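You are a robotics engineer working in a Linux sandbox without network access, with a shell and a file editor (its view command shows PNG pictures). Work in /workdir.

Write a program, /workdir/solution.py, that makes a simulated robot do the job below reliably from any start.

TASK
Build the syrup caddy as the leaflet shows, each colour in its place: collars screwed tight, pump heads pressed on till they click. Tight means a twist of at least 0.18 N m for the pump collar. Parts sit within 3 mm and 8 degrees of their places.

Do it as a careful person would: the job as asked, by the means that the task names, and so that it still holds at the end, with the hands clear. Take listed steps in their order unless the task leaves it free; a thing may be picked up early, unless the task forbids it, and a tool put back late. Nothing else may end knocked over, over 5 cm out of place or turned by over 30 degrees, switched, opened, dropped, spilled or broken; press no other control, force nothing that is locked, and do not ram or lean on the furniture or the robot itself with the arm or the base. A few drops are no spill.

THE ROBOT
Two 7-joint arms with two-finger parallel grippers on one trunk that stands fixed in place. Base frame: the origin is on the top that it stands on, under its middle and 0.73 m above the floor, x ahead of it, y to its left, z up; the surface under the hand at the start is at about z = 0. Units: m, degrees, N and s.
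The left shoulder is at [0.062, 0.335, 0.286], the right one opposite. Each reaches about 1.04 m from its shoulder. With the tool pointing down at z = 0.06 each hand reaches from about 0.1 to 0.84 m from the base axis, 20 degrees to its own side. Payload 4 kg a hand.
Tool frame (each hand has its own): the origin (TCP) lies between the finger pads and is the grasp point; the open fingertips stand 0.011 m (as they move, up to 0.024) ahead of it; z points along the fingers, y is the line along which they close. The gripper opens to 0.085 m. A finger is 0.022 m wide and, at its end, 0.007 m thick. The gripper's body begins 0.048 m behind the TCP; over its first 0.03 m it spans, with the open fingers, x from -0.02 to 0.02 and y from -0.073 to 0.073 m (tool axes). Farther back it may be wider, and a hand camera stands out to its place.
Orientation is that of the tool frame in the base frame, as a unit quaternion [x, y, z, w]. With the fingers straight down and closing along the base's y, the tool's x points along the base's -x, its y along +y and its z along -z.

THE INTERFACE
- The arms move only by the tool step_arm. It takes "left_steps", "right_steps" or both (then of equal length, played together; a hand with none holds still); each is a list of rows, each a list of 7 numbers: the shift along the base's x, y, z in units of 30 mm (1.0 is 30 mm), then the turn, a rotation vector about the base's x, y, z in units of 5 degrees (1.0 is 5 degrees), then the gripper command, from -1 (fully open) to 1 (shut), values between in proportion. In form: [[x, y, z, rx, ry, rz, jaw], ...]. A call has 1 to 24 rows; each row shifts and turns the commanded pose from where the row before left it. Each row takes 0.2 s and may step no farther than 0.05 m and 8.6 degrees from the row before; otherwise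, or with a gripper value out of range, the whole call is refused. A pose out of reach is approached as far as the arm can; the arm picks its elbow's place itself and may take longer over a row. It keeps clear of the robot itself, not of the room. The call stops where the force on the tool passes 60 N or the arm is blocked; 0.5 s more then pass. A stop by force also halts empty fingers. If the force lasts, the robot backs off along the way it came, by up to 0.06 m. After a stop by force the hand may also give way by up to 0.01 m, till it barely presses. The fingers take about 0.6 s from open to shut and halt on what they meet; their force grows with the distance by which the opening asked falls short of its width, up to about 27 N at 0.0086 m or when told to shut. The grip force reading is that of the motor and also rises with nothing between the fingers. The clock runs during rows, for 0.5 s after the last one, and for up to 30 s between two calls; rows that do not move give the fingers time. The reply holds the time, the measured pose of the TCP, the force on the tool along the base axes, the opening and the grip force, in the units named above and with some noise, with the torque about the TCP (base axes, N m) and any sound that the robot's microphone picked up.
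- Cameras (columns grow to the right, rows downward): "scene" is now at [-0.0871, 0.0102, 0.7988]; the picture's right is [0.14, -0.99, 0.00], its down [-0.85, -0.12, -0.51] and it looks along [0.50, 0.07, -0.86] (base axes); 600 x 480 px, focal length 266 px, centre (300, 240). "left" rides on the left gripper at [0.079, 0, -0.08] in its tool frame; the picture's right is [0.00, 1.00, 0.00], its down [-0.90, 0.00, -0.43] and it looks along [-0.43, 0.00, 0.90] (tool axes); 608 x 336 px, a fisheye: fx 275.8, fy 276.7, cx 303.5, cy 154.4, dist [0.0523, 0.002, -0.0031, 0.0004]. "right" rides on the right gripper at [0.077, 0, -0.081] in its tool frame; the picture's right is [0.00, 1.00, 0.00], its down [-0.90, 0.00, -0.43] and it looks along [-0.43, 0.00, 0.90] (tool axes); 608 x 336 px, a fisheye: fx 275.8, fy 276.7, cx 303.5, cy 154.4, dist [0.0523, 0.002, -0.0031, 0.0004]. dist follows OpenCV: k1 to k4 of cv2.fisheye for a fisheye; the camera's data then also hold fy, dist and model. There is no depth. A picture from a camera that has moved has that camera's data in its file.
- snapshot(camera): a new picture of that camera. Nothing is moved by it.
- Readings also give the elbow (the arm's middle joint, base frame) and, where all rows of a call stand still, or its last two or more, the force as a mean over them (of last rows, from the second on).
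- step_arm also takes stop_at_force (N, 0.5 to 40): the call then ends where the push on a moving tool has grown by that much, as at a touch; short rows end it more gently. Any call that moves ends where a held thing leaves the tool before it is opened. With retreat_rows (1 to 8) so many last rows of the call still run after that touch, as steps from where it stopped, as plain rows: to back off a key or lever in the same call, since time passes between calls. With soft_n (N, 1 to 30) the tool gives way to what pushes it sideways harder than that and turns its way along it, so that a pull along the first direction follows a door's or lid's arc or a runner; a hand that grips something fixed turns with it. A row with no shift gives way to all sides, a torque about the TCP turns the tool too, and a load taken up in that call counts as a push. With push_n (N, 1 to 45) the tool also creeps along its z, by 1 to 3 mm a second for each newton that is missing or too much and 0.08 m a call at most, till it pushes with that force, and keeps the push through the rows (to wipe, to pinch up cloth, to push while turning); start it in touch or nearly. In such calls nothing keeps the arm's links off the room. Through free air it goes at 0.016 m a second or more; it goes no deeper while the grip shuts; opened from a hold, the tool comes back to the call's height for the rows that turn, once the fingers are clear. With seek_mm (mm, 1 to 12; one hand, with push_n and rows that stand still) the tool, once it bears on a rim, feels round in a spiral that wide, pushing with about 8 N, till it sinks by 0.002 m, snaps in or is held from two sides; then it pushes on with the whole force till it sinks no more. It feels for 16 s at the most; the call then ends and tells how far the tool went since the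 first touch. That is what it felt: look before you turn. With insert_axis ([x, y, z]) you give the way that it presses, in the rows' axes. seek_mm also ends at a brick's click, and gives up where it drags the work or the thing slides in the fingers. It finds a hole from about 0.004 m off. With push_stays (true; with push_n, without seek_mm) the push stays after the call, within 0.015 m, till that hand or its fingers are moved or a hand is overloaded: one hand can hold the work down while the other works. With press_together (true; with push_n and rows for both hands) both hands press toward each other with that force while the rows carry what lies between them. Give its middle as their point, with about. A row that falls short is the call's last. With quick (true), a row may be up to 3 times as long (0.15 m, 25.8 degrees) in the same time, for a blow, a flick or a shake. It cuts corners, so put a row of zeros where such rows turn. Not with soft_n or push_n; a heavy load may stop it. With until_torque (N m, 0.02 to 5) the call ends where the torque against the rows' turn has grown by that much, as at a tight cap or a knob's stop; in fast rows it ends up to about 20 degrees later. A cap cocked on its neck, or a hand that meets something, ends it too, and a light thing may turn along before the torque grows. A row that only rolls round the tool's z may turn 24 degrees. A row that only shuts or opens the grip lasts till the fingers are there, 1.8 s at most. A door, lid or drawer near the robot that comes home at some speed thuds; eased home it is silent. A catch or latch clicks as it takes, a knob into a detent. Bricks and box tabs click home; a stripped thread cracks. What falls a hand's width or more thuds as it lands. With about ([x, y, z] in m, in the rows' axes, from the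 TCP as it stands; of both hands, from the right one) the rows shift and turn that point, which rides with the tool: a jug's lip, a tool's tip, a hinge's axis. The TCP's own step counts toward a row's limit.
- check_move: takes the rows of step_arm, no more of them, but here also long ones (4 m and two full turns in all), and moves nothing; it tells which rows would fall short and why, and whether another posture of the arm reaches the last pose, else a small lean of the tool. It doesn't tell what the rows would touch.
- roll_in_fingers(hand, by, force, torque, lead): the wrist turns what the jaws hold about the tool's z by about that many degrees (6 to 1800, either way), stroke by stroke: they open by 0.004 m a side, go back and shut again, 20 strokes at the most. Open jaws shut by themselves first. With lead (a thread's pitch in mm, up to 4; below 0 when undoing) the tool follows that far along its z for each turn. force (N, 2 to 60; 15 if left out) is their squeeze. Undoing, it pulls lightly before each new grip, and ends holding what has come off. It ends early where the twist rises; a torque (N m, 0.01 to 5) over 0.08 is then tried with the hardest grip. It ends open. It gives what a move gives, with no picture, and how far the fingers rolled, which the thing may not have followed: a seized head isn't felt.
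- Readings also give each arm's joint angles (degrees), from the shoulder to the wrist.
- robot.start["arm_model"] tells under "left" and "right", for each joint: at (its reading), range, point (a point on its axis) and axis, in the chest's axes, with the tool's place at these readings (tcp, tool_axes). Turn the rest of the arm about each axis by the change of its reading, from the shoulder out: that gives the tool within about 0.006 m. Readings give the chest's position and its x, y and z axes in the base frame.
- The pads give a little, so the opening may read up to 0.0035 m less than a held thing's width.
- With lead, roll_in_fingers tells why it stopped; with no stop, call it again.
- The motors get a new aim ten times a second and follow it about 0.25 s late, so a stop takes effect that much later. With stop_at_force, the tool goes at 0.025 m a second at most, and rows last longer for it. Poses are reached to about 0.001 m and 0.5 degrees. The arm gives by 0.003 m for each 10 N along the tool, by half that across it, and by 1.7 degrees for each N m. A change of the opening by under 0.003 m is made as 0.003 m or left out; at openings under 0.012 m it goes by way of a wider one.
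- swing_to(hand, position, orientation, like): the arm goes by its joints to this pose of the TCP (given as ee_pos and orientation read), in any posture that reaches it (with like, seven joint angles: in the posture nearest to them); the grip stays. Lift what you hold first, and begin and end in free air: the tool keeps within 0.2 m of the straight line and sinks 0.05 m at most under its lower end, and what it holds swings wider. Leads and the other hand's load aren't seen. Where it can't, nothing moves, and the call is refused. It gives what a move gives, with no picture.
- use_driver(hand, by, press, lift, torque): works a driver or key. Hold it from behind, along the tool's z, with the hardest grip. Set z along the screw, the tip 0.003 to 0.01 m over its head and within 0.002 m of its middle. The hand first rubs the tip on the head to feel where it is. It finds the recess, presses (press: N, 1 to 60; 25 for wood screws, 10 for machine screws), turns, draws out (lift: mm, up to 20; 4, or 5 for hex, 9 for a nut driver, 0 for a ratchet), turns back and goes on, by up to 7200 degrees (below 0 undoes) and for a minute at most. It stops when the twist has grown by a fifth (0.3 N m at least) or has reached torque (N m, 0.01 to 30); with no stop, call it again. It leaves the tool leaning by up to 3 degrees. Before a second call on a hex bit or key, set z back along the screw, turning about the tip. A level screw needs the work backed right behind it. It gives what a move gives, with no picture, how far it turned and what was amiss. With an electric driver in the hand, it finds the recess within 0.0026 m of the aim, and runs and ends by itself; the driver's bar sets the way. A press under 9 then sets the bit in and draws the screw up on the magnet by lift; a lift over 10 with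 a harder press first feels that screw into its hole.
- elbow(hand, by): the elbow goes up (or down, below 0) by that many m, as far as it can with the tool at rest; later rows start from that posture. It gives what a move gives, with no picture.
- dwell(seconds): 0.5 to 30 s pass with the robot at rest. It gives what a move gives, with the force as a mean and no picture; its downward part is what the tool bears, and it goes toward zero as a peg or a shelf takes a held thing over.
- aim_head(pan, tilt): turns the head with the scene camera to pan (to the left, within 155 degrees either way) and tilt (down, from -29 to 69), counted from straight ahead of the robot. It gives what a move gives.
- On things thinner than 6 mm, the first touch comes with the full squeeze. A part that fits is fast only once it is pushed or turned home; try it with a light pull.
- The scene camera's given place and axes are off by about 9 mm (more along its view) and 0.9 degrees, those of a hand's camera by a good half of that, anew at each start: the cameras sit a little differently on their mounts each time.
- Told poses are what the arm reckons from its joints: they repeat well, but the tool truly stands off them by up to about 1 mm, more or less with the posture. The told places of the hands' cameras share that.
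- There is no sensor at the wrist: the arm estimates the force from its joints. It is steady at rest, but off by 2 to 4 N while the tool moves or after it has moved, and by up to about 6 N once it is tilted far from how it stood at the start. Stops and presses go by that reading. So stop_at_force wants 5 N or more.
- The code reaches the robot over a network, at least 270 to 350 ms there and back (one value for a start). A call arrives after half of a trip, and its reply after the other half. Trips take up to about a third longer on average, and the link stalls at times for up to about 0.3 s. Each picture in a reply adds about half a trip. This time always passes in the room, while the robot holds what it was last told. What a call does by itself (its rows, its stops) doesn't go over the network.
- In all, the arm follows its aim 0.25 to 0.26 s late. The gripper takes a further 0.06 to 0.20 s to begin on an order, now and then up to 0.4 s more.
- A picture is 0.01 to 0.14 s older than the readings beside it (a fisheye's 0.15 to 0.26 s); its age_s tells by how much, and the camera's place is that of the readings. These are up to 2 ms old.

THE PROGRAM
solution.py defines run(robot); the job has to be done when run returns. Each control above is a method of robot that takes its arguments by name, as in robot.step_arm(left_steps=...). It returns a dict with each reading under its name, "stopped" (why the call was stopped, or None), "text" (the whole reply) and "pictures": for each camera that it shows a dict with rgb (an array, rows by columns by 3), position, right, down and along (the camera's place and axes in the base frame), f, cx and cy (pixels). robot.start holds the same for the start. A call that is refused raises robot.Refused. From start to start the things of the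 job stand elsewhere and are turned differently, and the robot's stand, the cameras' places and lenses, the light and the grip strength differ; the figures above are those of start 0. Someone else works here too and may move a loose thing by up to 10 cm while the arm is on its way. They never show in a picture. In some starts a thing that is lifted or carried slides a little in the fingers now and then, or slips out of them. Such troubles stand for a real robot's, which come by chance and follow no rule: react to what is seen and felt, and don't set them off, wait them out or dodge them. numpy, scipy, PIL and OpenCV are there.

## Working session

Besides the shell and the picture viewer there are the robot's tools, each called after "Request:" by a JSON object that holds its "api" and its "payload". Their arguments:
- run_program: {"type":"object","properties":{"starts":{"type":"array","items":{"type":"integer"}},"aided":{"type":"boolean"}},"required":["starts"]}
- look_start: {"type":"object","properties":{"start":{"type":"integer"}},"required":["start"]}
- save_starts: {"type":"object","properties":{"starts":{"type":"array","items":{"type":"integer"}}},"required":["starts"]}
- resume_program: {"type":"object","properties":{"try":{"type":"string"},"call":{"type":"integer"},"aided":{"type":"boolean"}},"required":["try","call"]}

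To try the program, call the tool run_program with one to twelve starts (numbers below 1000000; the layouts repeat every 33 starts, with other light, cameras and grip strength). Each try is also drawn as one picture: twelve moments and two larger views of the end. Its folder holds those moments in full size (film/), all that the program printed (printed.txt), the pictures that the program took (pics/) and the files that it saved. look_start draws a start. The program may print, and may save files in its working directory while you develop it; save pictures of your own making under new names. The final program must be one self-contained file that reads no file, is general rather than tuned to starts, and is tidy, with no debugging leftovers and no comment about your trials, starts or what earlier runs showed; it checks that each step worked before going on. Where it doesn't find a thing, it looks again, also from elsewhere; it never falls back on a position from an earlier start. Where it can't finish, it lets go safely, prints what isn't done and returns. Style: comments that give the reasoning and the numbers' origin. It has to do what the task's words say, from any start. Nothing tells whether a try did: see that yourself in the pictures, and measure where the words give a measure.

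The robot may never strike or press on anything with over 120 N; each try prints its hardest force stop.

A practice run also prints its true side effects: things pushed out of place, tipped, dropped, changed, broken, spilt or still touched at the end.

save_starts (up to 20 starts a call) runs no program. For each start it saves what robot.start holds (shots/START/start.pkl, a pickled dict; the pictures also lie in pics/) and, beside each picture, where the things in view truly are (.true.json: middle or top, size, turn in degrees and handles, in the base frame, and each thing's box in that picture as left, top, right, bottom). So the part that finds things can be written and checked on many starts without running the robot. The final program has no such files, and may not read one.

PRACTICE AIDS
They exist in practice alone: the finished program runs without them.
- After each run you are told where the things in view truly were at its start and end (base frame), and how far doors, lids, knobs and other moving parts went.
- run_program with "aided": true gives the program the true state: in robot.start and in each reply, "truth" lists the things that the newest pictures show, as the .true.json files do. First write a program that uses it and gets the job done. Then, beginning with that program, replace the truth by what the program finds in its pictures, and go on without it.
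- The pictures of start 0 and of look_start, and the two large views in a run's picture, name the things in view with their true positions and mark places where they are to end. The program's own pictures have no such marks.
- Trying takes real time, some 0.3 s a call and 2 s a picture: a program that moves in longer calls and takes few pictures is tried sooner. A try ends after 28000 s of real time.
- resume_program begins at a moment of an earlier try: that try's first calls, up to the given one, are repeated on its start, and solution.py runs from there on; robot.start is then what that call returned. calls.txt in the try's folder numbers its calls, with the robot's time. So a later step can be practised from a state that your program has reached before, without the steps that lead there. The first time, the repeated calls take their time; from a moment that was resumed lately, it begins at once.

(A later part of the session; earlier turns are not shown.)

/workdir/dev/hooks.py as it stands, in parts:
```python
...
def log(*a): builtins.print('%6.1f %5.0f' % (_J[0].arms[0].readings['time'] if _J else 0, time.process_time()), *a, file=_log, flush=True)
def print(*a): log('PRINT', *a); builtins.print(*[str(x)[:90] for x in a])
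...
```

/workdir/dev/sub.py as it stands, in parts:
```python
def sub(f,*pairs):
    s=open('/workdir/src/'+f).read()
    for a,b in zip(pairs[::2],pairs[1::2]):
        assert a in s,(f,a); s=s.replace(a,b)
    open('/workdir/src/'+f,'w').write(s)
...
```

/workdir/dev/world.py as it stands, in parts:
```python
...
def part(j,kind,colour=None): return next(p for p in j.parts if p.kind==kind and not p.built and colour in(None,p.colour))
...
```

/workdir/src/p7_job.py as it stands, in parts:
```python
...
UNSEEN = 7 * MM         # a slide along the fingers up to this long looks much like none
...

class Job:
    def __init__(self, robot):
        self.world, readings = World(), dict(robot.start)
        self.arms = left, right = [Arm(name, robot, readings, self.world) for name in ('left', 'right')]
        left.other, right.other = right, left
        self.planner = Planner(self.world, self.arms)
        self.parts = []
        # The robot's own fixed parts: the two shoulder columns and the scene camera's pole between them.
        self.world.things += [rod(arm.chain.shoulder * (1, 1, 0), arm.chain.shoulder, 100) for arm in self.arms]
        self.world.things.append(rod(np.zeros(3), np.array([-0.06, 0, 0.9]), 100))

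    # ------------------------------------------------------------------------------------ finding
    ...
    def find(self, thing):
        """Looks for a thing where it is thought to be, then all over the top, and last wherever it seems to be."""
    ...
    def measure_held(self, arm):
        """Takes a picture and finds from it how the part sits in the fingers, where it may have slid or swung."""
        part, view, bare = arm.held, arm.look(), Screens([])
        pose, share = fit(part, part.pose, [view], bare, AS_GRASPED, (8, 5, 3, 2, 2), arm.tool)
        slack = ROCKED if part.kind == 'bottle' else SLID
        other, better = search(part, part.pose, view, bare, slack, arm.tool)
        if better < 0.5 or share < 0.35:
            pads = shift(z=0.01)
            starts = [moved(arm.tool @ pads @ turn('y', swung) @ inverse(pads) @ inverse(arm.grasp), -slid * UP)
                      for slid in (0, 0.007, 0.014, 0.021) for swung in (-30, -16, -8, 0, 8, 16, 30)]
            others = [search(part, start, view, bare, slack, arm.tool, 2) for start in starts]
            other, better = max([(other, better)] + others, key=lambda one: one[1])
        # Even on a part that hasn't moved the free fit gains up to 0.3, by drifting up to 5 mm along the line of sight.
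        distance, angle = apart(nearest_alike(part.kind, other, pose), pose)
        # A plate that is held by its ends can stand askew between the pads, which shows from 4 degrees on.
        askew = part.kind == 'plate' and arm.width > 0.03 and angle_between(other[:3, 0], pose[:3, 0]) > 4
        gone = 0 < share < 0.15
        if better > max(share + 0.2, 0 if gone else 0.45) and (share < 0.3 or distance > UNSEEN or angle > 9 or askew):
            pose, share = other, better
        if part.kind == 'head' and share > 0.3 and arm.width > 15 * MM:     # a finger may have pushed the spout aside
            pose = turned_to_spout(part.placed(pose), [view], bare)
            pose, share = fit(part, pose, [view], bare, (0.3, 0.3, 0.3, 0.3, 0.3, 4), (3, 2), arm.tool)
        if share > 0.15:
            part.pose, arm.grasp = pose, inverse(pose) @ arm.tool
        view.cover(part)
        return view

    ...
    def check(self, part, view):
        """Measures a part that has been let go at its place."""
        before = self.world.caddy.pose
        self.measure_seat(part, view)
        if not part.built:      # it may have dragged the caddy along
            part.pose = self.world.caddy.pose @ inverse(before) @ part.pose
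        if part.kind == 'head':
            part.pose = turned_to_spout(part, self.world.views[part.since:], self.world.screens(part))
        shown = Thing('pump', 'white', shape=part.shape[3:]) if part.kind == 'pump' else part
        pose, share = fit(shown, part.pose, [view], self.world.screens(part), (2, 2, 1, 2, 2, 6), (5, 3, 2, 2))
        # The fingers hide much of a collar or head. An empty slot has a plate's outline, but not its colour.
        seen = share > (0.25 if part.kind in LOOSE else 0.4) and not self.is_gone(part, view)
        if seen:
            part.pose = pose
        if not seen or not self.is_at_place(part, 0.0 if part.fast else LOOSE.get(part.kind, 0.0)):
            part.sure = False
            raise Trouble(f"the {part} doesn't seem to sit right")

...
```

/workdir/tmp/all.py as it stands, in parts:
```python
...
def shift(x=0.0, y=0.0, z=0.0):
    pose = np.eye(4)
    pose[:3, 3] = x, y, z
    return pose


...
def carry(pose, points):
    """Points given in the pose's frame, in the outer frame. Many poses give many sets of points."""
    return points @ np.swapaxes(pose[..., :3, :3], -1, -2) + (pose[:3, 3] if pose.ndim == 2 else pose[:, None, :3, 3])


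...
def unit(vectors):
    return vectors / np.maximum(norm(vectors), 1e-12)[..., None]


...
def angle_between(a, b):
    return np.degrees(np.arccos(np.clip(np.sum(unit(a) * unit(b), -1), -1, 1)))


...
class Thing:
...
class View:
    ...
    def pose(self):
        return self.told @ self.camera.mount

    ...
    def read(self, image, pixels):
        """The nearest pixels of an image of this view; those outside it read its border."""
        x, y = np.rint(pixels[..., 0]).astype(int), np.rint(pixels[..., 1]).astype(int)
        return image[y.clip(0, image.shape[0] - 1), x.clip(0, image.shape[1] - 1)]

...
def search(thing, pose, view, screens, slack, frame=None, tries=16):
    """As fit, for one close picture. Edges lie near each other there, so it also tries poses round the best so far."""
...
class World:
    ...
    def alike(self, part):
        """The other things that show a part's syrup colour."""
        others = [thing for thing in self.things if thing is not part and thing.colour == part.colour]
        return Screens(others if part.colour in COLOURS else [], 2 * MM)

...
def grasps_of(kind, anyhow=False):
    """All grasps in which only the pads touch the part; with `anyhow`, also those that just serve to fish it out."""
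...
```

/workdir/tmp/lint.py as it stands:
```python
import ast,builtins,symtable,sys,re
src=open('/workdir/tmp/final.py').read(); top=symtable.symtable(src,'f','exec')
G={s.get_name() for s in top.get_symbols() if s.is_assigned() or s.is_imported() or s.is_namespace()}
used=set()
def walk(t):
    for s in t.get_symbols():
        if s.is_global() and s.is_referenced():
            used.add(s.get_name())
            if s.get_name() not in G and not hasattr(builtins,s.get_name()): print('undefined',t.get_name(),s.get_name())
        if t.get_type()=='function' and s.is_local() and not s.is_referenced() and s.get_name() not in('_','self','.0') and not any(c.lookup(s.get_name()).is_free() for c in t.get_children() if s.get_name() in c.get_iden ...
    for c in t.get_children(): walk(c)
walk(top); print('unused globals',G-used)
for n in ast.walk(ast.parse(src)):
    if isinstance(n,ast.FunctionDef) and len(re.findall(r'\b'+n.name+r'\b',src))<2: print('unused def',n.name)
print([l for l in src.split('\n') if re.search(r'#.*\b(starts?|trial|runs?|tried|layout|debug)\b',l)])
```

```bash
cd /workdir; sed -n 1,200p src/p3*.py; cat dev/world.py | head -60
```

```text
# --------------------------------------------------------------------------------- fitting outlines

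def ramp(value, zero, one):
    return np.minimum(np.maximum((value - zero) / (one - zero), 0), 1)


def likeness(colour, rgb):
    """How well white-balanced pixels match a colour, from 0 to 1.

    Shade hardly changes the logarithms of red over green and of green over blue. Measured as (red, yellow):
    lime (-0.55, 1.0), mango (0.45, 1.2), ginger (1.1, 0.2), cloth (0.2, 0.9), boards (0.2, 0.35), top (0.2, 0.15).
    Highlights draw each of them toward (0, 0).
    """
    logs = np.log(rgb + 0.03)
    red, yellow = logs[..., 0] - logs[..., 1], logs[..., 1] - logs[..., 2]
    light = np.maximum(rgb[..., 0], rgb[..., 1])
    if colour == 'lime':
        return ramp(red, -0.08, -0.25) * ramp(yellow, 0.0, 0.2)
    if colour == 'mango':
        shaded = ramp(red - 0.12 * yellow, 0.17, 0.27) * ramp(yellow, 0.45, 0.7) * ramp(yellow - red, 0.0, 0.2)
        shining = ramp(light, 1.15, 1.35) * ramp(red, 0.15, 0.25) * ramp(yellow - 0.4 * red, 0.0, 0.08)
        return np.maximum(shaded, shining)
    if colour == 'ginger':
        return ramp(red - 0.8 * yellow, 0.17, 0.35) * ramp(red, 0.22, 0.4)
    if colour == 'cloth':
        return ramp(yellow, 0.5, 0.7) * ramp(red - 0.12 * yellow, 0.22, 0.14) * ramp(red, -0.05, 0.05)
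    if colour == 'board':
        return ramp(yellow - 0.5 * red, 0.12, 0.2) * ramp(yellow, 0.75, 0.6) * ramp(red, 0.03, 0.1)
    grey = ramp(red + yellow, 0.26, 0.12) * ramp(red - yellow, -0.4, -0.2)
    if colour == 'black':
        return ramp(light, 0.5, 0.33) * ramp(red + yellow, 0.45, 0.25) * ramp(red - yellow, -0.6, -0.3)
    if colour == 'white':
        return grey * ramp(light, 0.5, 0.62) * ramp(red + yellow, -0.2, -0.1)
    return grey


class Screens:
    """The boxes round some things' prisms, to tell what they hide."""

    def __init__(self, things, grow=0.0):
        boxes = [(thing.pose @ shift(*prism.middle), prism.half + grow) for thing in things for prism in thing.shape]
        self.poses = np.array([pose for pose, _ in boxes]).reshape(-1, 4, 4)
        self.halves = np.array([half for _, half in boxes]).reshape(-1, 3)

    def hide(self, points, eye, behind=False):
        """Whether a box lies between the eye and each point; with `behind`, anywhere on that line of sight."""
        if not len(points) or not len(self.poses):
            return np.zeros(len(points), bool)
        # Only the boxes that reach into the cone from the eye to the points need testing.
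        to_boxes, ahead = self.poses[:, :3, 3] - eye, unit(points.mean(0) - eye)
        widths = np.degrees(np.pi / 2 * norm(self.halves) / norm(to_boxes))
        near = angle_between(to_boxes, ahead) < widths + angle_between(points - eye, ahead).max()
        axes, halves = self.poses[near, :3, :3].transpose(2, 0, 1), self.halves[near].T[..., None]
        start, way = -np.sum(axes * to_boxes[near], -1, keepdims=True), axes @ (points - eye).T + 1e-12
        a, b = (-halves - start) / way, (halves - start) / way
        enter, leave = np.minimum(a, b).max(0), np.maximum(a, b).min(0)
        return ((enter < leave) & ((enter < 1) | behind) & (leave > 0)).any(0)


def outline(thing, pose, eye, spacing):
    """Points on the thing's edges as seen from the eye, `spacing` radians apart.

    Returns the points, their outward normals and whether each lies on the outer outline.
    """
    ahead = unit(carry(pose, thing.middle) - eye)
    right = unit(cross(ahead, np.eye(3)[np.argmin(np.abs(ahead))]))
    axes = np.array([right, cross(ahead, right), ahead]).T
    rims = [rim for rim, way in RIMS.get(thing.kind, ())
            if pose[:3, :3] @ way @ unit(eye - carry(pose, rim.middle)) > 0.2]
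    points, normals, hulls = [], [], []
    for prism in thing.shape + rims:
        corners = (carry(pose, prism.corners) - eye) @ axes
        flat = 1000 * corners[:, :2] / corners[:, 2:].clip(0.01)
        ring = corners[cv2.convexHull(flat.astype(np.float32), returnPoints=False)[:, 0]]
        after = np.concatenate([ring[1:], ring[:1]])
        hulls.append(unit(cross(after, ring)))
        run = np.append(0, np.cumsum(norm(unit(after) - unit(ring))))
        at = np.interp(np.arange(spacing / 2, run[-1], spacing), run, np.arange(len(run)))
        edge, part = at.astype(int), (at % 1)[:, None]
        points.append(ring[edge] * (1 - part) + after[edge] * part)
        normals.append(hulls[-1][edge])
    counts = [len(some) for some in points]
    on_rim = np.repeat(np.arange(len(points)) >= len(thing.shape), counts)
    on_label = on_rim & np.repeat([prism.half[2] > 0 for prism in thing.shape + rims], counts)
    points, normals = np.concatenate(points), np.concatenate(normals)
    beside = unit(points) + 0.005 * normals
    outer = np.all([(sides @ beside.T).max(0) > 0 for sides in hulls[:len(thing.shape)]], 0)
    points = points @ axes.T + eye
    keep = outer != on_rim
    if thing.kind == 'caddy':
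        # Walls and mouths are darker than the faces that look up, so all normals are to point from dark to light.
        owner, height = np.repeat(np.arange(len(counts)), counts), carry(inverse(pose), points)[:, 2]
        tops = np.array([prism.corners[-1, 2] for prism in thing.shape + rims])
        keep, on_label = on_rim | ((owner > 0) & (height < tops[owner] - MM)), owner == len(thing.shape)
        outer[:] = False
    if thing.kind in ('caddy', 'pump'):     # only these hide some of their own inner edges
        keep[keep & ~outer] = ~Screens([thing.placed(pose)], -0.8 * MM).hide(points[keep & ~outer], eye)
    normals[on_label] *= -1                 # the colour ends at a label just as at the outline
    return points[keep], normals[keep] @ axes.T, (outer | on_label)[keep]


def find_edges(colour, view, points, normals, outer, span):
    """Along each normal, within `span` pixels: how many pixels off the edge is, how distinct, and whether in view."""
    step = 1.0 if span > 3 else 0.5
    offsets = np.arange(-span - 3, span + 3.01, step)
    pixels = view.project(points)
    across = view.project(points + normals * (norm(points - view.eye) / view.focal[0])[:, None]) - pixels
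    rgb = view.colours(pixels[:, None] + offsets[:, None] * across[:, None])

    def at(values, by):
        return values[:, int((3 + by) / step):][:, :int(2 * span / step) + 1]

    match = likeness('grey' if colour == 'white' else colour, rgb)      # white is grey in the shade
    inside, outside = (at(match, -1.5) + at(match, -3)) / 2, (at(match, 2) + at(match, 3)) / 2
    change = at(rgb, 1) - at(rgb, -1)
    contrast = norm(change) / (norm(at(rgb, 0)) + 0.1)
    if colour in COLOURS:
        # Faces seen at a grazing angle are washed out, so an edge counts a little even without the colour inside it.
        fading = 0.2 * (span > 3) * (at(match, -1) - at(match, 1)).clip(0)
        strength = (0.3 + 0.7 * inside) * (1 - outside) * (contrast + fading)
    elif colour == 'black':
        strength = (0.8 * inside + 0.2) * contrast * (change.sum(-1) > 0)
    else:
        strength = (inside + 0.05) * np.sqrt(contrast) * (0.65 - 0.3 * outside)
    strength = np.where(outer[:, None], strength, contrast * (0.3 + 0.7 * np.maximum(inside, outside)))
    if colour == 'metal':
        strength = (0.3 + 0.7 * outside) * contrast * (change.sum(-1) > 0)
    offsets = at(offsets[None], 0)[0]
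    best = offsets[np.argmax(strength * np.exp(-0.5 * (offsets / span) ** 2), 1)]
    near = np.abs(offsets - best[:, None]) <= 1.01
    peak = (strength * near).max(1)
    weights = near * (strength - 0.6 * peak[:, None]).clip(0) + 1e-9
    seen = view.read(view.clear, pixels - 2 * across) & view.read(view.clear, pixels + 2 * across)
    return weights @ offsets / weights.sum(1), ramp(peak, 0.05, 0.22), seen > 0


def fit(thing, pose, views, screens, slack, spans=(8, 8, 5, 3, 2, 2), frame=None):
    """Moves a pose till the thing's outline lies on the edges in the pictures.

    `slack` holds how far it is likely to be off: three shifts in mm and three turns in degrees, along the
    axes of `frame` (the base's if left out). `spans` are the pixels searched to each side, round by round.
    Returns the pose and the share of the outline that was found. A thing in plain view gives 0.5 to 0.8, one
    that is half hidden or shaded about 0.3, and chance up to 0.2: the limits on shares below follow from that.
    The share is 0 if too little of the thing would be in view to tell.
    """
    axes = np.eye(3) if frame is None else frame[:3, :3]
    scale = np.r_[np.multiply(slack[:3], MM), np.radians(slack[3:])]
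    pose, so_far, share = pose.copy(), np.zeros(6), 0.0
    for span in spans:
        centre, rows, unseen = carry(pose, thing.middle), [], 0
        for view in views:
            spacing = np.clip(thing.reach / norm(centre - view.eye) / 14, 0.006, 0.02) * (2 if span > 3 else 1)
            points, normals, outer = outline(thing, pose, view.eye, spacing)
            offsets, distinct, seen = find_edges(thing.colour, view, points, normals, outer, span)
            seen &= ~screens.hide(points, view.eye) & (outer | (span <= 5) | (thing.kind == 'caddy'))
            slope = np.c_[normals @ axes, cross(points - centre, normals) @ axes] * scale
            rows.append(np.c_[slope * (view.focal[0] / norm(points - view.eye))[:, None], offsets, distinct][seen])
            unseen += np.sum(~seen)
        rows = np.concatenate(rows or [np.zeros((0, 8))])
        if len(rows) < 8:
            return pose, 0.0
        slopes, offsets, distinct = rows[:, :6], rows[:, 6], rows[:, 7]
        step = np.zeros(6)
        for noise in (span, span / 2, span / 4):
            # Neighbouring points err alike, so each counts as a fifth of a measurement.
            weights = distinct / (1 + ((offsets - slopes @ step) / noise) ** 2) ** 2 / noise ** 2 / 5
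            step = np.linalg.solve((slopes.T * weights) @ slopes + np.eye(6), (slopes.T * weights) @ offsets - so_far)
        so_far += step
        found = distinct / (1 + (offsets - slopes @ step) ** 2)
        share = found.sum() / (len(rows) + 0.15 * unseen)
        if thing.kind == 'caddy':
            # Its long edges still match after a push along them, so the short ones have to match too.
            short = (unit(slopes[:, :3] / scale[:3]) @ pose[:3, 0]) ** 2
            share = min(share, found @ short / short.sum())
        spin = Rotation.from_rotvec(axes @ (step * scale)[3:]).as_matrix()
        pose[:3, :3] = spin @ pose[:3, :3]
        pose[:3, 3] = spin @ (pose[:3, 3] - centre) + centre + axes @ (step * scale)[:3]
    return pose, share


def search(thing, pose, view, screens, slack, frame=None, tries=16):
    """As fit, for one close picture. Edges lie near each other there, so it also tries poses round the best so far."""
    axes = np.eye(3) if frame is None else frame[:3, :3]
    best = fit(thing, pose, [view], screens, slack, (12, 8, 5, 5, 3, 2), frame)
    for k, figures in enumerate(np.random.default_rng(0).normal(size=(tries, 6)) * slack):
        start, figures = (pose, figures) if k < tries / 2 else (best[0], figures / 3)
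        centre, spin = carry(start, thing.middle), axes @ figures[3:]
        start = shift(*centre + axes @ figures[:3] * MM) @ turn(unit(spin), norm(spin)) @ shift(*-centre) @ start
        spans = (12, 8, 5, 5, 3, 2) if k < tries / 2 else (5, 5, 3, 2)
        best = max(best, fit(thing, start, [view], screens, slack, spans, frame), key=lambda found: found[1])
    return best


def turned_to_spout(head, views, screens):
    """A head's pose, turned to where the pictures show its spout, which is too small for a fit to tell."""
    turns = np.arange(-180, 180, 4)
    poses = np.array([head.pose @ turn('z', by) for by in turns])
    # Five points along the spout have to show the colour, and those beside it should not.
"""rebuild the world of a run's survey offline"""
from off import *
import contextlib
class _R:
    class Refused(Exception): pass
def job_of(run,learn=True):
    D=load(run); n=int(run.split('start')[1]); r=_R(); r.start=pickle.load(open('/workdir/shots/%d/start.pkl'%(n%33),'rb'))
    j=Job(r); w=j.world; w.views=D['V'][:18]; D['T']={x['name']+str(i):x for i,x in enumerate(ALLT[n%33])} if n%33 in ALLT else None
    if learn:
        f=f'/workdir/tmp/sp_{run}.pkl'
        if os.path.exists(f): sp=pickle.load(open(f,'rb'))
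        else:
            sp=[]
            for vs in (w.views[:9],w.views[9:18]):
                keep=vs[0].camera.mount; vs[0].camera.mount=Camera().mount; sp.append(calibrate(vs))
            sp=(np.concatenate(sp),[w.views[0].camera.mount,w.views[9].camera.mount]); pickle.dump(sp,open(f,'wb'))
        w.views[0].camera.mount,w.views[9].camera.mount=sp[1]
        j.survey=lambda arm:arm.name; j.find_missing=lambda:None
        old=M.calibrate; M.calibrate=lambda name:sp[0] if name=='left' else np.zeros((0,3))
        try: j.learn_room()
        finally: M.calibrate=old
    return j,D
def job_at(run,k,upto=None):
    """the job as it stood at checkpoint k, with the views up to `upto`"""
    D=load(run); n=int(run.split('start')[1]); r=_R(); r.start=pickle.load(open('/workdir/shots/%d/start.pkl'%(n%33),'rb'))
    j=Job(r); c=D['cks'][k]; w=j.world; w.things[:]=[]; parts={}
    for kind,colour,pose,shape,seat,built,fast,sure,since,i in c['things']:
        if shape:
            prisms=[Prism.__new__(Prism) for _ in shape]
            for p,d in zip(prisms,shape): p.__dict__=d
        t=Thing(kind,colour,pose,prisms if shape else None,seat,built,fast,sure,since); w.things.append(t)
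        if i>=0: parts[i]=t
        if kind in('caddy','leaflet'): setattr(w,kind,t)
    j.parts=[parts[i] for i in sorted(parts)]; w.walls,w.order,w.floor,w.bumps=c['walls'],c['order'],D['floor'],D['bumps']
    j.arms[0].readings.update(c['readings']); w.views=D['V'][:upto or c['n']]
    return j,D
def part(j,kind,colour=None): return next(p for p in j.parts if p.kind==kind and not p.built and colour in(None,p.colour))
def P(T): return '[%.1f %.1f %.1f|t%.1f y%.1f]'%(*(T[:3,3]*1000),tilt_of(T),yaw_of(T))
```

```bash
cd /workdir; cat dev/off.py | cut -c1-220 | head -50; python3 - <<'EOF'
import glob,re
for f in sorted(glob.glob('runs/0[1-4]*/log.txt')):
    L=open(f).read().split('\n'); w=None
    for i,l in enumerate(L):
        m=re.search(r' w (0\.\d+)',l)
        if 'measure_held' in l and 'inhand' in l and i>1 and 'plate' in L[i-1]:
            ih=re.search(r'inhand \[(.*?)\|t([\d.]+) y(-?[\d.]+)',l)
            t,y=float(ih[2]),float(ih[3])
            if t>120 and (abs(y)<30 or abs(y)>150):
                fs=[x for x in L[max(0,i-40):i] if re.search(r'(fit|search) \w+ plate '+re.search(r'v\d+',l)[0],x)]
                print(f[5:-8],l.split()[0],[x.split()[-1] for x in fs][:3],re.search(r'ERR\[.*?\]',l)[0] if 'ERR' in l else '',ih[0])
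EOF
```

```text
"""offline harness"""
import sys,glob,pickle,time,os
src=''.join(open(f).read() for f in sorted(glob.glob('/workdir/src/p*.py')))
open('/workdir/tmp/all%d.tmp'%os.getpid(),'w').write(src); os.replace('/workdir/tmp/all%d.tmp'%os.getpid(),'/workdir/tmp/all.py')
sys.path.insert(0,'/workdir/tmp'); sys.path.insert(0,'/workdir/dev')
sys.dont_write_bytecode=True
from all import *
import all as M
from viz import sheet
ALLT=pickle.load(open('/workdir/tmp/allt.pkl','rb'))
RUNS={int(d.split('start')[1]):d for d in sorted(glob.glob('/workdir/runs/00[89]_start*')+glob.glob('/workdir/runs/01[01]_start*')) if os.path.exists(d+'/shots.pkl')}
def qpose(p,q):
    T=shift(*p); T[:3,:3]=Rotation.from_quat(q).as_matrix(); return T
def views_of(n,cache=True):
    S=pickle.load(open(RUNS[n]+'/shots.pkl','rb')); cams={h:Camera() for h in('left','right')}
    V=[View(i,s,cams[s['cam']],qpose(s['read'][s['cam']+'_ee_pos'],s['read'][s['cam']+'_orientation']),s['read'][s['cam']+'_grip_width']) for i,s in enumerate(S)]
    f=f'/workdir/tmp/c{n}.pkl'
    if cache and os.path.exists(f): C=pickle.load(open(f,'rb'))
    else:
        C={}
        for h in cams: sp=calibrate([v for v in V if v.camera is cams[h]]); C[h]=(cams[h].mount,sp)
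        pickle.dump(C,open(f,'wb'))
    for h in cams: cams[h].mount=C[h][0]
    return V,np.concatenate([C[h][1] for h in cams])
def bright(im,g=.7): return (255*(im/255.)**g).astype(np.uint8)
def draw(v,things,im=None,k=1,W=None,col=(0,255,255)):
    if im is None: im=cv2.resize(bright(v.rgb),None,fx=k,fy=k,interpolation=cv2.INTER_CUBIC)
    for t in things:
        if (t.centre-v.eye)@v.pose[:3,2]<0.03: continue
        p,_,_=outline(t,t.pose,v.eye,0.008)
        if W is not None: p=p[~W.screens(t).hide(p,v.eye)]
        for x,y in (v.project(p)+.5)*k-.5: cv2.circle(im,(int(round(x)),int(round(y))),0,col,-1)
    return im
def crop(v,t,W=None,k=3,r=45,things=None):
    im=draw(v,things or [t],k=k,W=W); x,y=np.rint(v.project(t.centre)*k).astype(int); R=r*k
    im=cv2.copyMakeBorder(im,R,R,R,R,0); x=np.clip(x,0,608*k); y=np.clip(y,0,336*k); return np.ascontiguousarray(im[y:y+2*R,x:x+2*R])
NAMES={'bottle':'bottle','pump':'syrup pump','collar':'collar','head':'pump head','plate':'name plate','caddy':'caddy'}
def tcentre(t): return carry(t.pose,np.array([.013,0,.0115])) if t.kind=='head' else t.centre
def err(t,L):
    c=[x for x in L if NAMES[t.kind] in x['name'] and (t.kind not in('bottle','plate') or t.colour in x['name'])]
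    x=min(c,key=lambda x:norm(tcentre(t)-x['centre'])); e=(tcentre(t)-x['centre'])*1000
    dy=0
    if x['tilt']<3 and t.kind in('bottle','head','plate','caddy'):
        per={'bottle':90,'plate':180}.get(t.kind,360); dy=(yaw_of(t.pose)-x['yaw']+(90 if t.kind=='head' else 0)+per/2)%per-per/2
    return e,dy,tilt_of(t.pose),x['tilt']
def load(run):
    D=pickle.load(open(f'/workdir/runs/{run}/dump.pkl','rb')); V=[]; cams={}
    for i,d in enumerate(D['views']):
        v=View.__new__(View); v.number=i; v.tool=d['tool']; v.opening=d['opening']; v.rgb=d['rgb']; v.focal=d['focal']; v.middle=d['middle']; v.series=d['series']; v.told=d['told']
        v.camera=cams.setdefault(d['mount'].tobytes(),Camera(d['mount'],d['white'])); v._clear=None; v._masks={}; V.append(v)
014_start12 1839.3 ['0.38', '0.59'] ERR[ 1.5 -1.   0.3] inhand [0.9 0.6 43.1|t179.6 y-177.4
014_start12 1839.3 ['0.58', '0.62'] ERR[ 1.5 -1.   0.2] inhand [0.9 0.6 43.1|t179.6 y-177.4
016_start22 1793.9 ['0.65'] ERR[ 0.6 -0.7  0.4] inhand [-0.6 0.2 42.2|t180.0 y-178.8
016_start42 1517.8 ['0.64'] ERR[-4.1 -1.5 -3.1] inhand [-3.0 -0.5 43.7|t177.5 y-176.6
016_start42 1517.8 ['0.68'] ERR[-4.1 -1.6 -3.1] inhand [-3.0 -0.5 43.7|t177.5 y-176.5
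017_start112 1376.0 ['0.46', '0.55'] ERR[-2.4  2.5  1.7] inhand [-0.3 -0.5 42.0|t179.7 y-177.8
017_start112 1376.0 ['0.45', '0.56'] ERR[-2.5  2.3  1.9] inhand [-0.3 -0.3 42.0|t179.8 y-178.3
017_start112 1821.7 ['0.52', '0.72'] ERR[-1.  -0.6 -0.8] inhand [-0.1 0.4 42.3|t179.7 y-1.1
017_start112 1833.6 ['0.57', '0.69'] ERR[-0.7  0.2 -1.4] inhand [-0.3 0.5 42.3|t179.4 y-1.0
017_start112 1859.8 ['0.63', '0.75'] ERR[-0.9 -0.2  2.3] inhand [-0.2 0.6 42.3|t179.2 y-0.6
017_start112 1888.2 ['0.60', '0.70'] ERR[-1.5 -0.2  2.5] inhand [-0.3 0.6 42.3|t179.2 y-0.8
017_start112 1898.8 ['0.66', '0.69'] ERR[-1.4 -0.6  1.5] inhand [-0.3 0.4 42.4|t179.1 y-1.7
017_start112 1924.7 ['0.65', '0.69'] ERR[-0.8 -0.4  2.5] inhand [0.1 0.5 42.4|t179.0 y-1.4
017_start69 1672.2 ['0.40', '0.45'] ERR[-0.9 -0.1  0.2] inhand [0.1 0.5 42.9|t179.5 y-177.8
017_start69 1672.2 ['0.38', '0.62'] ERR[-0.9 -0.   0.3] inhand [0.0 0.6 42.9|t179.6 y-177.9
017_start70 1659.4 ['0.42', '0.57'] ERR[-0.7 -1.  -4.2] inhand [13.4 0.1 39.1|t150.0 y-179.9
017_start70 1671.5 ['0.47', '0.50'] ERR[ 0.1 -0.8 -3.5] inhand [13.2 0.0 39.1|t150.0 y-179.8
018_start68 1261.0 ['0.00', '0.32'] ERR[  0.1  -0.8 -10.6] inhand [-5.3 0.3 45.9|t149.2 y0.7
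018_start68 1283.0 ['0.23', '0.37'] ERR[-1.  10.7 -1.9] inhand [-5.3 0.3 45.9|t149.2 y0.9
018_start76 1631.1 ['0.34', '0.53'] ERR[ 0.9 -0.5  0.4] inhand [-0.2 0.1 41.8|t179.8 y-179.5
018_start76 1646.6 ['0.66', '0.74'] ERR[0.1 0.5 0.3] inhand [0.2 0.3 41.9|t179.6 y-178.4
020_start152 1322.3 ['0.48', '0.55'] ERR[-0.5  1.5  0.5] inhand [-0.9 -0.5 42.5|t179.7 y-177.9
020_start152 1338.1 ['0.56', '0.65'] ERR[1.1 0.4 0.9] inhand [-1.3 -0.7 42.5|t179.6 y-178.5
035_start188 328.9 ['0.48', '0.54'] ERR[-0.9  1.   1.1] inhand [-0.1 -0.2 42.2|t179.8 y-179.6
035_start188 339.6 ['0.61', '0.65'] ERR[0.9 0.9 1.4] inhand [0.2 0.0 42.2|t179.7 y-178.5
035_start188 629.6 ['0.30', '0.44'] ERR[-0.3  3.6 -2.5] inhand [0.7 -0.4 42.4|t179.9 y-178.7
035_start188 641.6 ['0.36', '0.59'] ERR[-0.2  0.4 -4.2] inhand [0.6 0.1 42.4|t179.7 y-177.5
042_start0 1264.7 ['0.41', '0.58'] ERR[-0.8  0.5  1.7] inhand [-0.2 0.1 42.8|t179.7 y-177.8
042_start14 259.8 ['0.49', '0.69'] ERR[ 0.  -0.8 -1.2] inhand [-0.8 -0.1 42.8|t179.7 y-179.1
042_start14 270.1 ['0.63', '0.67'] ERR[ 0.7  2.  -1.5] inhand [-1.1 0.1 42.7|t179.7 y-178.2
042_start14 604.7 ['0.47', '0.68'] ERR[ 0.7 -0.2  0.9] inhand [0.3 -0.1 42.6|t179.8 y-179.3
042_start14 615.8 ['0.64', '0.67'] ERR[-0.1  0.9  0.6] inhand [-0.1 0.0 42.5|t179.8 y-178.8
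042_start14 742.7 ['0.44', '0.59'] ERR[0.6 0.8 0.5] inhand [-0.9 0.1 41.5|t179.9 y-179.6
042_start14 753.6 ['0.47', '0.59'] ERR[0.8 0.6 1.1] inhand [-1.1 0.3 41.5|t180.0 y-178.3
042_start23 1238.2 ['0.46', '0.72'] ERR[0.3 0.6 1.1] inhand [-0.1 0.4 42.3|t179.6 y178.8
042_start23 1249.4 ['0.67', '0.70'] ERR[-1.2  0.7  0.3] inhand [-0.6 0.8 42.2|t179.7 y178.7
042_start27 225.3 ['0.48', '0.74'] ERR[ 0.7 -9.7 -2.7] inhand [4.8 0.3 47.2|t160.4 y0.3
042_start27 234.6 ['0.62', '0.65'] ERR[-3.1 -9.1 -4.5] inhand [5.2 0.6 47.3|t160.4 y1.1
042_start27 260.9 ['0.64', '0.68'] ERR[-2.7 -8.5 -4.1] inhand [5.1 0.5 47.3|t160.4 y0.9
042_start27 287.1 ['0.74', '0.76'] ERR[-3.1 -8.7 -4.1] inhand [5.0 0.4 47.3|t160.5 y1.6
042_start27 298.2 ['0.67', '0.71'] ERR[-3.1 -8.3 -5.1] inhand [5.0 0.4 47.3|t160.5 y1.5
042_start27 1623.4 ['0.22', '0.58'] ERR[2.9 1.4 1.3] inhand [-2.8 0.8 45.7|t178.1 y-179.2
042_start27 1640.9 ['0.55', '0.63'] ERR[-0.6 -3.4 -1.4] inhand [-2.8 0.8 45.7|t178.2 y-178.3
042_start3 446.9 ['0.52', '0.79'] ERR[-0.4 -9.2 -2.5] inhand [6.0 -0.1 48.6|t159.1 y0.3
042_start3 462.3 ['0.79', '0.82'] ERR[ 2.3  7.7 -4.4] inhand [6.2 -0.0 48.6|t159.1 y0.4
042_start5 469.1 ['0.45', '0.48'] ERR[ 0.1 -2.1  0.7] inhand [13.0 0.9 38.0|t149.9 y2.6
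042_start5 676.6 ['0.43', '0.60'] ERR[ 0.3 -0.9  1.1] inhand [0.9 0.2 42.6|t179.7 y-179.4
042_start5 687.4 ['0.62', '0.67'] ERR[-0.9 -0.1  1.5] inhand [1.2 0.5 42.6|t179.6 y-178.1
042_start5 846.9 ['0.38', '0.42'] ERR[-0.5  1.1 -1. ] inhand [0.2 -0.1 43.7|t179.8 y-178.9
042_start5 859.0 ['0.44', '0.57'] ERR[-0.7 -0.6 -0.8] inhand [-0.2 0.2 43.6|t179.7 y-177.2
042_start9 224.8 ['0.51', '0.71'] ERR[ 0.2 -1.3  1.2] inhand [14.0 0.7 38.9|t150.0 y2.1
042_start9 233.9 ['0.66', '0.74'] ERR[ 0.9 -2.5  0.7] inhand [13.5 0.3 38.8|t150.0 y1.1
042_start9 553.4 ['0.34', '0.57'] ERR[ 3.8  5.6 -2.3] inhand [-5.1 -0.1 47.6|t178.6 y179.2
042_start9 565.5 ['0.54', '0.68'] ERR[-0.3  4.4 -5.5] inhand [-5.0 -0.0 47.7|t178.9 y179.4
```

```bash
cd /workdir; cp -r src tmp/src_v9a; cd dev; cat sub.py | head -20; python3 - <<'EOF'
from sub import *
f='../src/p7_job.py'
sub(f,"""        askew = part.kind == 'plate' and arm.width > 0.03 and angle_between(other[:3, 0], pose[:3, 0]) > 4
        gone = 0 < share < 0.15
        if better > max(share + 0.2, 0 if gone else 0.45) and (share < 0.3 or distance > UNSEEN or angle > 9 or askew):
""","""        askew = part.kind == 'plate' and angle_between(other[:3, 0], pose[:3, 0]) > 4
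        gone, shifted = 0 < share < 0.15, (distance > UNSEEN or angle > 9 or askew) and not is_edge_on(part, view)
        if better > max(share + 0.2, 0 if gone else 0.45) and (share < 0.3 or shifted):
""")
sub(f,"""

class Job:
""","""

def is_edge_on(part, view):
    \"\"\"Whether this is a plate that is seen along its faces: many poses in its own plane then look alike.\"\"\"
    return part.kind == 'plate' and abs(unit(view.eye - part.centre) @ part.pose[:3, 1]) < 0.2


class Job:
""")
sub(f,"""        if seen:
            part.pose = pose
        if not seen or""","""        if seen:
            part.pose = pose
            if is_edge_on(part, view):
                self.find(part)
        if not seen or""")
EOF
cd ..; diff tmp/src_v9a/p7_job.py src/p7_job.py; cat src/p4*.py | sed -n 230,397p
```

```text
def sub(f,*pairs):
    s=open('/workdir/src/'+f).read()
    for a,b in zip(pairs[::2],pairs[1::2]):
        assert a in s,(f,a); s=s.replace(a,b)
    open('/workdir/src/'+f,'w').write(s)
def between(f,a,b,new):
    s=open('/workdir/src/'+f).read(); i=s.index(a); j=s.index(b,i+1) if b else len(s)
    open('/workdir/src/'+f,'w').write(s[:i]+new+s[j:])
38a39,43
> def is_edge_on(part, view):
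>     """Whether this is a plate that is seen along its faces: many poses in its own plane then look alike."""
>     return part.kind == 'plate' and abs(unit(view.eye - part.centre) @ part.pose[:3, 1]) < 0.2
> 
> 
248,250c253,255
<         askew = part.kind == 'plate' and arm.width > 0.03 and angle_between(other[:3, 0], pose[:3, 0]) > 4
<         gone = 0 < share < 0.15
<         if better > max(share + 0.2, 0 if gone else 0.45) and (share < 0.3 or distance > UNSEEN or angle > 9 or askew):
---
>         askew = part.kind == 'plate' and angle_between(other[:3, 0], pose[:3, 0]) > 4
>         gone, shifted = 0 < share < 0.15, (distance > UNSEEN or angle > 9 or askew) and not is_edge_on(part, view)
>         if better > max(share + 0.2, 0 if gone else 0.45) and (share < 0.3 or shifted):
583a589,590
>             if is_edge_on(part, view):
>                 self.find(part)
        """Places where the views agree on a patch of the part's colour and this size that no known thing explains."""
        colour, alike = part.colour, self.alike(part)
        share = np.mean([mosaic(views, grid(XS, YS, [z])[:, :, 0], matching(colour), alike, True) for z in heights], 0)
        score = ndimage.gaussian_filter(share, size / CELL / 4) - ndimage.gaussian_filter(share, size / CELL)
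        peaks = np.argwhere((score == ndimage.maximum_filter(score, 7)) & (score > 0.03))
        peaks = peaks[np.argsort(-score[tuple(peaks.T)])]
        places = np.c_[XS[peaks[:, 0]], YS[peaks[:, 1]], np.full(len(peaks), np.mean(heights))]
        free = (places[:, 0] < self.walls[0]) & (places[:, 1] < self.walls[1]) & (places[:, 1] > RIGHT_END + 0.12)
        free &= (places[:, 0] < FRONT) == behind
        for thing in self.things:
            if thing.kind not in ('caddy', 'stand'):
                confusable = thing.colour in (colour, '') and colour not in COLOURS
                free &= thing.distance(places) > 10 * MM * confusable
        return places[free]

    def guesses(self, part, spot, views, ways):
        """The poses near the spot that the part's colour fills best without spilling over; `ways` are as in RESTS."""
        cell = part.reach / 10
        corner = np.r_[spot[:2] - 18 * cell, 0]
        block = mosaic(self.best_views(part, spot, views, 7), corner + cell * grid(*[np.arange(37)] * 3),
                       matching(part.colour)) ** 2
        probes = grid(*[np.arange(-12, 13) * cell] * 3).reshape(-1, 3) + part.middle
        depth = np.min([prism.distance(probes) for prism in part.shape], 0)
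        inside, shell = (some[::len(some) // 60 + 1]
                         for some in (probes[depth < 0.2 * cell], probes[np.abs(depth - 3 * cell) < cell / 2]))
        nudges = grid(np.arange(-6, 7), np.arange(-6, 7), [0]).reshape(-1, 1, 1, 3)
        found = []
        for up, period in ways:
            rest = resting(up) @ shift(*-part.middle)
            height = max(self.levels(spot[None])) - carry(rest, part.corners)[:, 2].min()
            poses = np.array([shift(*spot[:2], height) @ turn('z', yaw) @ rest for yaw in range(0, period, 12)])
            filled = []
            for points in (inside, shell):
                index = (np.rint((carry(poses, points) - corner) / cell).astype(int) + nudges).clip(0, 36)
                filled.append(np.mean(block[index[..., 0], index[..., 1], index[..., 2]], -1))
            score = filled[0] - 0.5 * filled[1]
            best = score.max(0)
            peaks = np.flatnonzero(best == ndimage.maximum_filter1d(best, 5, mode='wrap'))
            for yaw in peaks[np.argsort(-best[peaks])][:3]:
                found.append((best[yaw], moved(poses[yaw], nudges[score[:, yaw].argmax(), 0, 0] * cell)))
        found.sort(key=lambda guess: -guess[0])
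        return [pose for score, pose in found[:7] if score > max(0.03, 0.45 * found[0][0])]

    def fit_at(self, part, spot, views):
        """The part's pose near a spot, and the share of its outline that was found."""
        guesses = self.guesses(part, spot, views, RESTS[part.kind] + [(UP, 180)] * (part.kind == 'plate'))
        pose, share = self.best_fit(part, guesses, views, FLAT)
        if pose is None:
            return pose, share
        if part.kind == 'plate' and share > 0.3:    # so thin a thing is guessed roughly, and takes a second round
            return max((pose, share), self.best_fit(part, [pose], views, FLAT), key=lambda found: found[1])
        starts = [pose] + guesses[:1]
        # On a board's edge a part leans away from the board.
        centre, ring = carry(pose, part.middle), Prism(0, 0, 2).corners / MM
        uphill = self.floor_at(centre + 0.8 * part.reach * ring) @ ring
        if norm(uphill) > BOARD:
            lean = turn(unit(cross(uphill, UP)), np.degrees(BOARD / part.reach))
            middle = shift(*centre[:2], part.middle[2] + BOARD / 2)
            starts.append(middle @ lean @ turn('z', yaw_of(pose)) @ shift(*-part.middle))
        return self.steadiest(part, self.best_fit(part, starts, views, FREE), views, (pose, share))

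    def patches(self, part, spot, views):
        return Patches(part, spot, self.best_views(part, spot, views, 6), self.screens(part), self.alike(part))

    def fit_anyhow(self, part, spot, views):
        """As fit_at, for a part that may have come to rest on other things, any way up."""
        guesses = self.patches(part, spot, views).likeliest(spot, max(self.levels(spot[None])))
        pose, _ = self.best_fit(part, list(guesses), views, FREE)
        # Patches of colour hardly tell a part's ends apart, but its edges do: so it is also tried end for end.
        bulk = shift(*max(part.shape, key=lambda prism: prism.half.prod()).middle)
        pose, share = self.best_fit(part, [pose, pose @ bulk @ turn('x', 180) @ inverse(bulk)], views, FREE)
        return pose, share - 0.1        # so much freedom finds some edges nearly anywhere

    def doubted(self, part, pose, share, views):
        """A fit's share, less what chance may have added to it."""
        if pose is None:
            return pose, share
        centre = carry(pose, part.middle)
        overlap = self.patches(part, centre, views).overlap(pose[None])[0]
        on_cloth = self.floor_at(centre + Prism(0, 0, 60).corners, self.bumps).max() > BOARD
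        # Any two pale edges look a little like a lying pump, and the cloth's folds like something of mango colour.
        share -= 0.18 * (part.kind == 'pump' and tilt_of(pose) > 45) + 0.25 * (part.colour == 'mango' and on_cloth)
        return pose, share * (ramp(overlap, 0.05, 0.2) if part.colour in COLOURS else 1)

    def refit(self, part, views):
        """Fits the part again from where it is thought to be."""
        return self.steadiest(part, self.best_fit(part, [part.pose], views, FREE), views)

    def steadiest(self, part, leaning, views, flat=(None, 0.0)):
        """Chooses between a free fit and resting flat; each is a pose with its share.

        A free fit gains up to 0.1 even on a part that rests flat. So a smaller gain counts only for a clear
        lean at a place where something can prop the part up: a board's edge, the cloth or another thing.
        """
        pose, share = leaning
        corners = carry(pose, part.corners)
        level = settled(part, pose, self.levels(corners))
        flat = max(flat, self.best_fit(part, [level], views, FLAT), key=lambda found: found[1])
        propped = np.ptp(np.r_[self.floor_at(corners), self.floor_at(corners, self.bumps)]) > 0 \
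            or any(thing.distance(corners).min() < 6 * MM for thing in self.things if thing is not part)
        clear = propped and apart(level, pose)[1] > 4 and not in_holder(part, pose)
        return leaning if share > flat[1] + (0.04 if clear else 0.15) else flat

    def find_part(self, part, views, anyhow=False, near=None, behind=False):
        """Tries the likeliest spots of the part's colour, if asked only those within 0.2 m of `near`.

        With `anyhow`, odd poses are tried too if the usual ones fail. The strip `behind` the shoulders is searched
        by itself, as the robot's feet and the top's edge make many false spots there.
        """
        # The heights at which a kind shows its colour, standing or lying, and how wide that patch is.
        patches = {'bottle': ((0.03, 0.05), 0.07), 'plate': ((0.012, 0.035), 0.04)}
        heights, size = patches.get(part.kind, ((0.016,), 0.035))
        best = self.find_in_tube(part, views) if part.kind == 'pump' and not behind else (None, 0.0)
        if part.kind == 'pump' and best[1] < 0.5:
            best = max(best, self.find_lying(part, views, behind), key=lambda found: found[1])
        spots = [spot for spot in self.spots(part, views, heights, size, behind)
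                 if near is None or norm((spot - near)[:2]) < 0.2][:4]
        tries = [(self.fit_at, spot, 0.5) for spot in spots]
        tries += [(self.fit_anyhow, spot, 0.4) for spot in spots[:2] if anyhow]
        for method, spot, enough in tries:
            if best[1] < enough:
                best = max(best, self.doubted(part, *method(part, spot, views), views), key=lambda found: found[1])
        return best

    def empty_holders(self, part):
        """The poses in which the part could stand in a tube, stand or slot that no other part is in."""
        feet = [thing.pose for thing in self.things if thing.kind == HOLDERS.get(part.kind)]
        if part.kind == 'plate':
            feet += [self.caddy.pose @ seat_of('plate', place) for place in range(3)]
        others = [thing for thing in self.things if thing.kind == part.kind and thing is not part]
        return [foot for foot in feet if all(apart(foot, other.pose)[0] > 0.02 for other in others)]

    def fit_standing(self, part, foot, views):
        """Fits a part that stands in a holder or at its place. A plate can lean by 16 degrees in its stand."""
        views, screens = self.best_views(part, carry(foot, part.middle), views, 5), self.screens(part)
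        upright, *leaning = (fit(part, foot @ turn('x', lean), views, screens, (2, 2, 0.5, 1, 1, 4), (5, 3, 2, 2))
                             for lean in ((0, -16, 16) if part.kind == 'plate' else (0,)))
        return max([upright] + [(pose, share - 0.08) for pose, share in leaning], key=lambda found: found[1])

    def find_in_tube(self, pump, views):
        """A pump stands in a grey tube, unless it has fallen."""
        both = Thing('pump', 'grey', shape=SHAPES['tube'] + pump.shape[3:])
        spots = self.spots(both, views, (0.03, 0.06, 0.09, 0.12), 0.03)[:3]
        return max((self.best_fit(both, [shift(*spot[:2], self.floor_at(spot))], views, FLAT) for spot in spots),
                   key=lambda found: found[1], default=(None, 0.0))

    def find_lying(self, pump, views, behind):
        """Much is as pale as a fallen pump, but little else is a narrow ridge of light in its shape."""
        def ridges(view, pixels):
            logs = cv2.GaussianBlur(np.log(view.rgb[..., 2] + np.float32(20)), (0, 0), 1.2)
            ridge = cv2.morphologyEx(logs, cv2.MORPH_TOPHAT, np.ones((35, 35)))     # the flange is up to 35 pixels wide
            return view.read(ridge.clip(0, 0.4), pixels) * matching('grey')(view, pixels)

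        points = grid(XS, YS, [9 * MM])[:, :, 0] + self.floor[..., None] * UP
        sheet = mosaic(views, points, ridges, Screens(self.things, 3 * MM))
        sheet[XS > FRONT + pump.reach if behind else XS < FRONT] = 0
        rest = resting(RESTS['pump'][0][0]) @ shift(*-pump.middle)
        rest = moved(rest, -carry(rest, pump.corners)[:, 2].min() * UP)
        guesses = [slide(sheet, pump.placed(turn('z', yaw) @ rest), np.arange(3, 16, 3) * MM, (7 * MM, 15 * MM))
                   for yaw in range(0, 360, 6)]
        scores = np.array([score for score, _ in guesses])
        peaks = np.flatnonzero((scores == ndimage.maximum_filter1d(scores, 5, mode='wrap'))
                               & (scores > 0.5 * scores.max()))
        poses = [guesses[peak][1] for peak in peaks[np.argsort(-scores[peaks])][:4]]
        fits = [self.best_fit(pump, [moved(pose, self.floor_at(carry(pose, pump.middle)) * UP)], views, FLAT)
                for pose in poses]
        pose, share = max(fits, key=lambda found: found[1], default=(None, 0.0))
        return (pose, share) if pose is None else self.doubted(pump, *self.refit(pump.placed(pose), views), views)
```

```bash
cd /workdir/dev; python3 - <<'EOF'
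from off import *
p=Thing('plate','lime',shift()); seen=set()
for g in grasps_of('plate'):
    if g.style in seen: continue
    seen.add(g.style)
    c=[abs(unit(carry(g.pose@shift(z=-b),np.array([.079,0,-.08]))-p.centre)@p.pose[:3,1]) for b in(0,.05)]
    print(g.style,np.round(c,2),end=' | ')
EOF
```

```text
(0, 0, 90) [0.61 0.46] | (0, 20, 90) [0.84 0.73] | (0, 25, 90) [0.88 0.78] | (0, 30, 90) [0.92 0.83] | (0, 35, 90) [0.95 0.88] | (0, 42, 90) [0.98 0.93] | (0, 50, 90) [1.   0.97] | (0, 60, 90) [0.99 1.  ] | (0, 300, 90) [0.32 0.5 ] | (0, 310, 90) [0.16 0.35] | (0, 318, 90) [0.03 0.22] | (0, 325, 90) [0.08 0.1 ] | (0, 330, 90) [0.16 0.02] | (0, 335, 90) [0.24 0.06] | (0, 340, 90) [0.32 0.15] | (1, 0, 0) [0. 0.] | (1, 30, 0) [0. 0.] | (1, 330, 0) [0. 0.] | (2, 90, 90) [0.76 0.87] | (2, 270, 90) [0.82 0.91] | (3, 90, 90) [0.79 0.89] | (3, 270, 90) [0.79 0.89] | (4, 70, 90) [0.96 0.99] | (4, 110, 90) [0.55 0.69] | (4, 250, 90) [0.96 0.99] | (4, 290, 90) [0.55 0.69] | (5, 50, 90) [1.   0.97] | (5, 130, 90) [0.25 0.4 ] | (5, 230, 90) [1.   0.97] | (5, 310, 90) [0.25 0.4 ] | (6, 140, 90) [0.   0.19] | (6, 160, 90) [0.32 0.15] | (6, 180, 90) [0.61 0.46] | (6, 200, 90) [0.84 0.73] | (6, 220, 90) [0.97 0.92] | (7, 90, 90) [0.8  0.89] | (7, 270, 90) [0.8  0.89] | (8, 70, 90) [0.96 0.99] | (8, 110, 90) [0.56 0.69] | (8, 250, 90) [0.96 0.99] | (8, 290, 90) [0.56 0.69] | (9, 50, 90) [1.   0.97] | (9, 130, 90) [0.26 0.41] | (9, 230, 90) [1.   0.97] | (9, 310, 90) [0.26 0.41] | (10, 0, 90) [0.61 0.46] | (10, 25, 90) [0.89 0.79] | (10, 155, 90) [0.22 0.04] | (10, 180, 90) [0.61 0.46] | (10, 205, 90) [0.89 0.79] | (10, 335, 90) [0.22 0.04] | 
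```

```bash
cd /workdir; rm -rf tmp/src_v9; cp -r src tmp/src_v9; cat src/p*.py > tmp/final.py; python3 tmp/lint.py | grep -v "unused local"; awk 'length>120' src/p*.py; cp tmp/final.py solution.py; cp solution.py tmp/final_043.py; python3 -m py_compile solution.py; rm -rf __pycache__; wc -l solution.py
```

```text
unused globals {'run'}
unused def __post_init__
unused def __str__
["SOCKET_Y, SLOT_Y = 16, -40      # mm from the caddy's middle; x runs to the right as seen from the slots", "SYMMETRY = {'bottle': 4, 'pump': 24, 'collar': 24, 'head': 1, 'plate': 2}   # round parts are tried every 15 degrees", "HOLDERS = {'pump': 'tube', 'plate': 'stand'}    # what these parts stand in at the start", "        # Patches of colour hardly tell a part's ends apart, but its edges do: so it is also tried end for end.", '        self.planner.failed.append(tool)        # should the plate stay here, it is tried another way']
2453 solution.py
```

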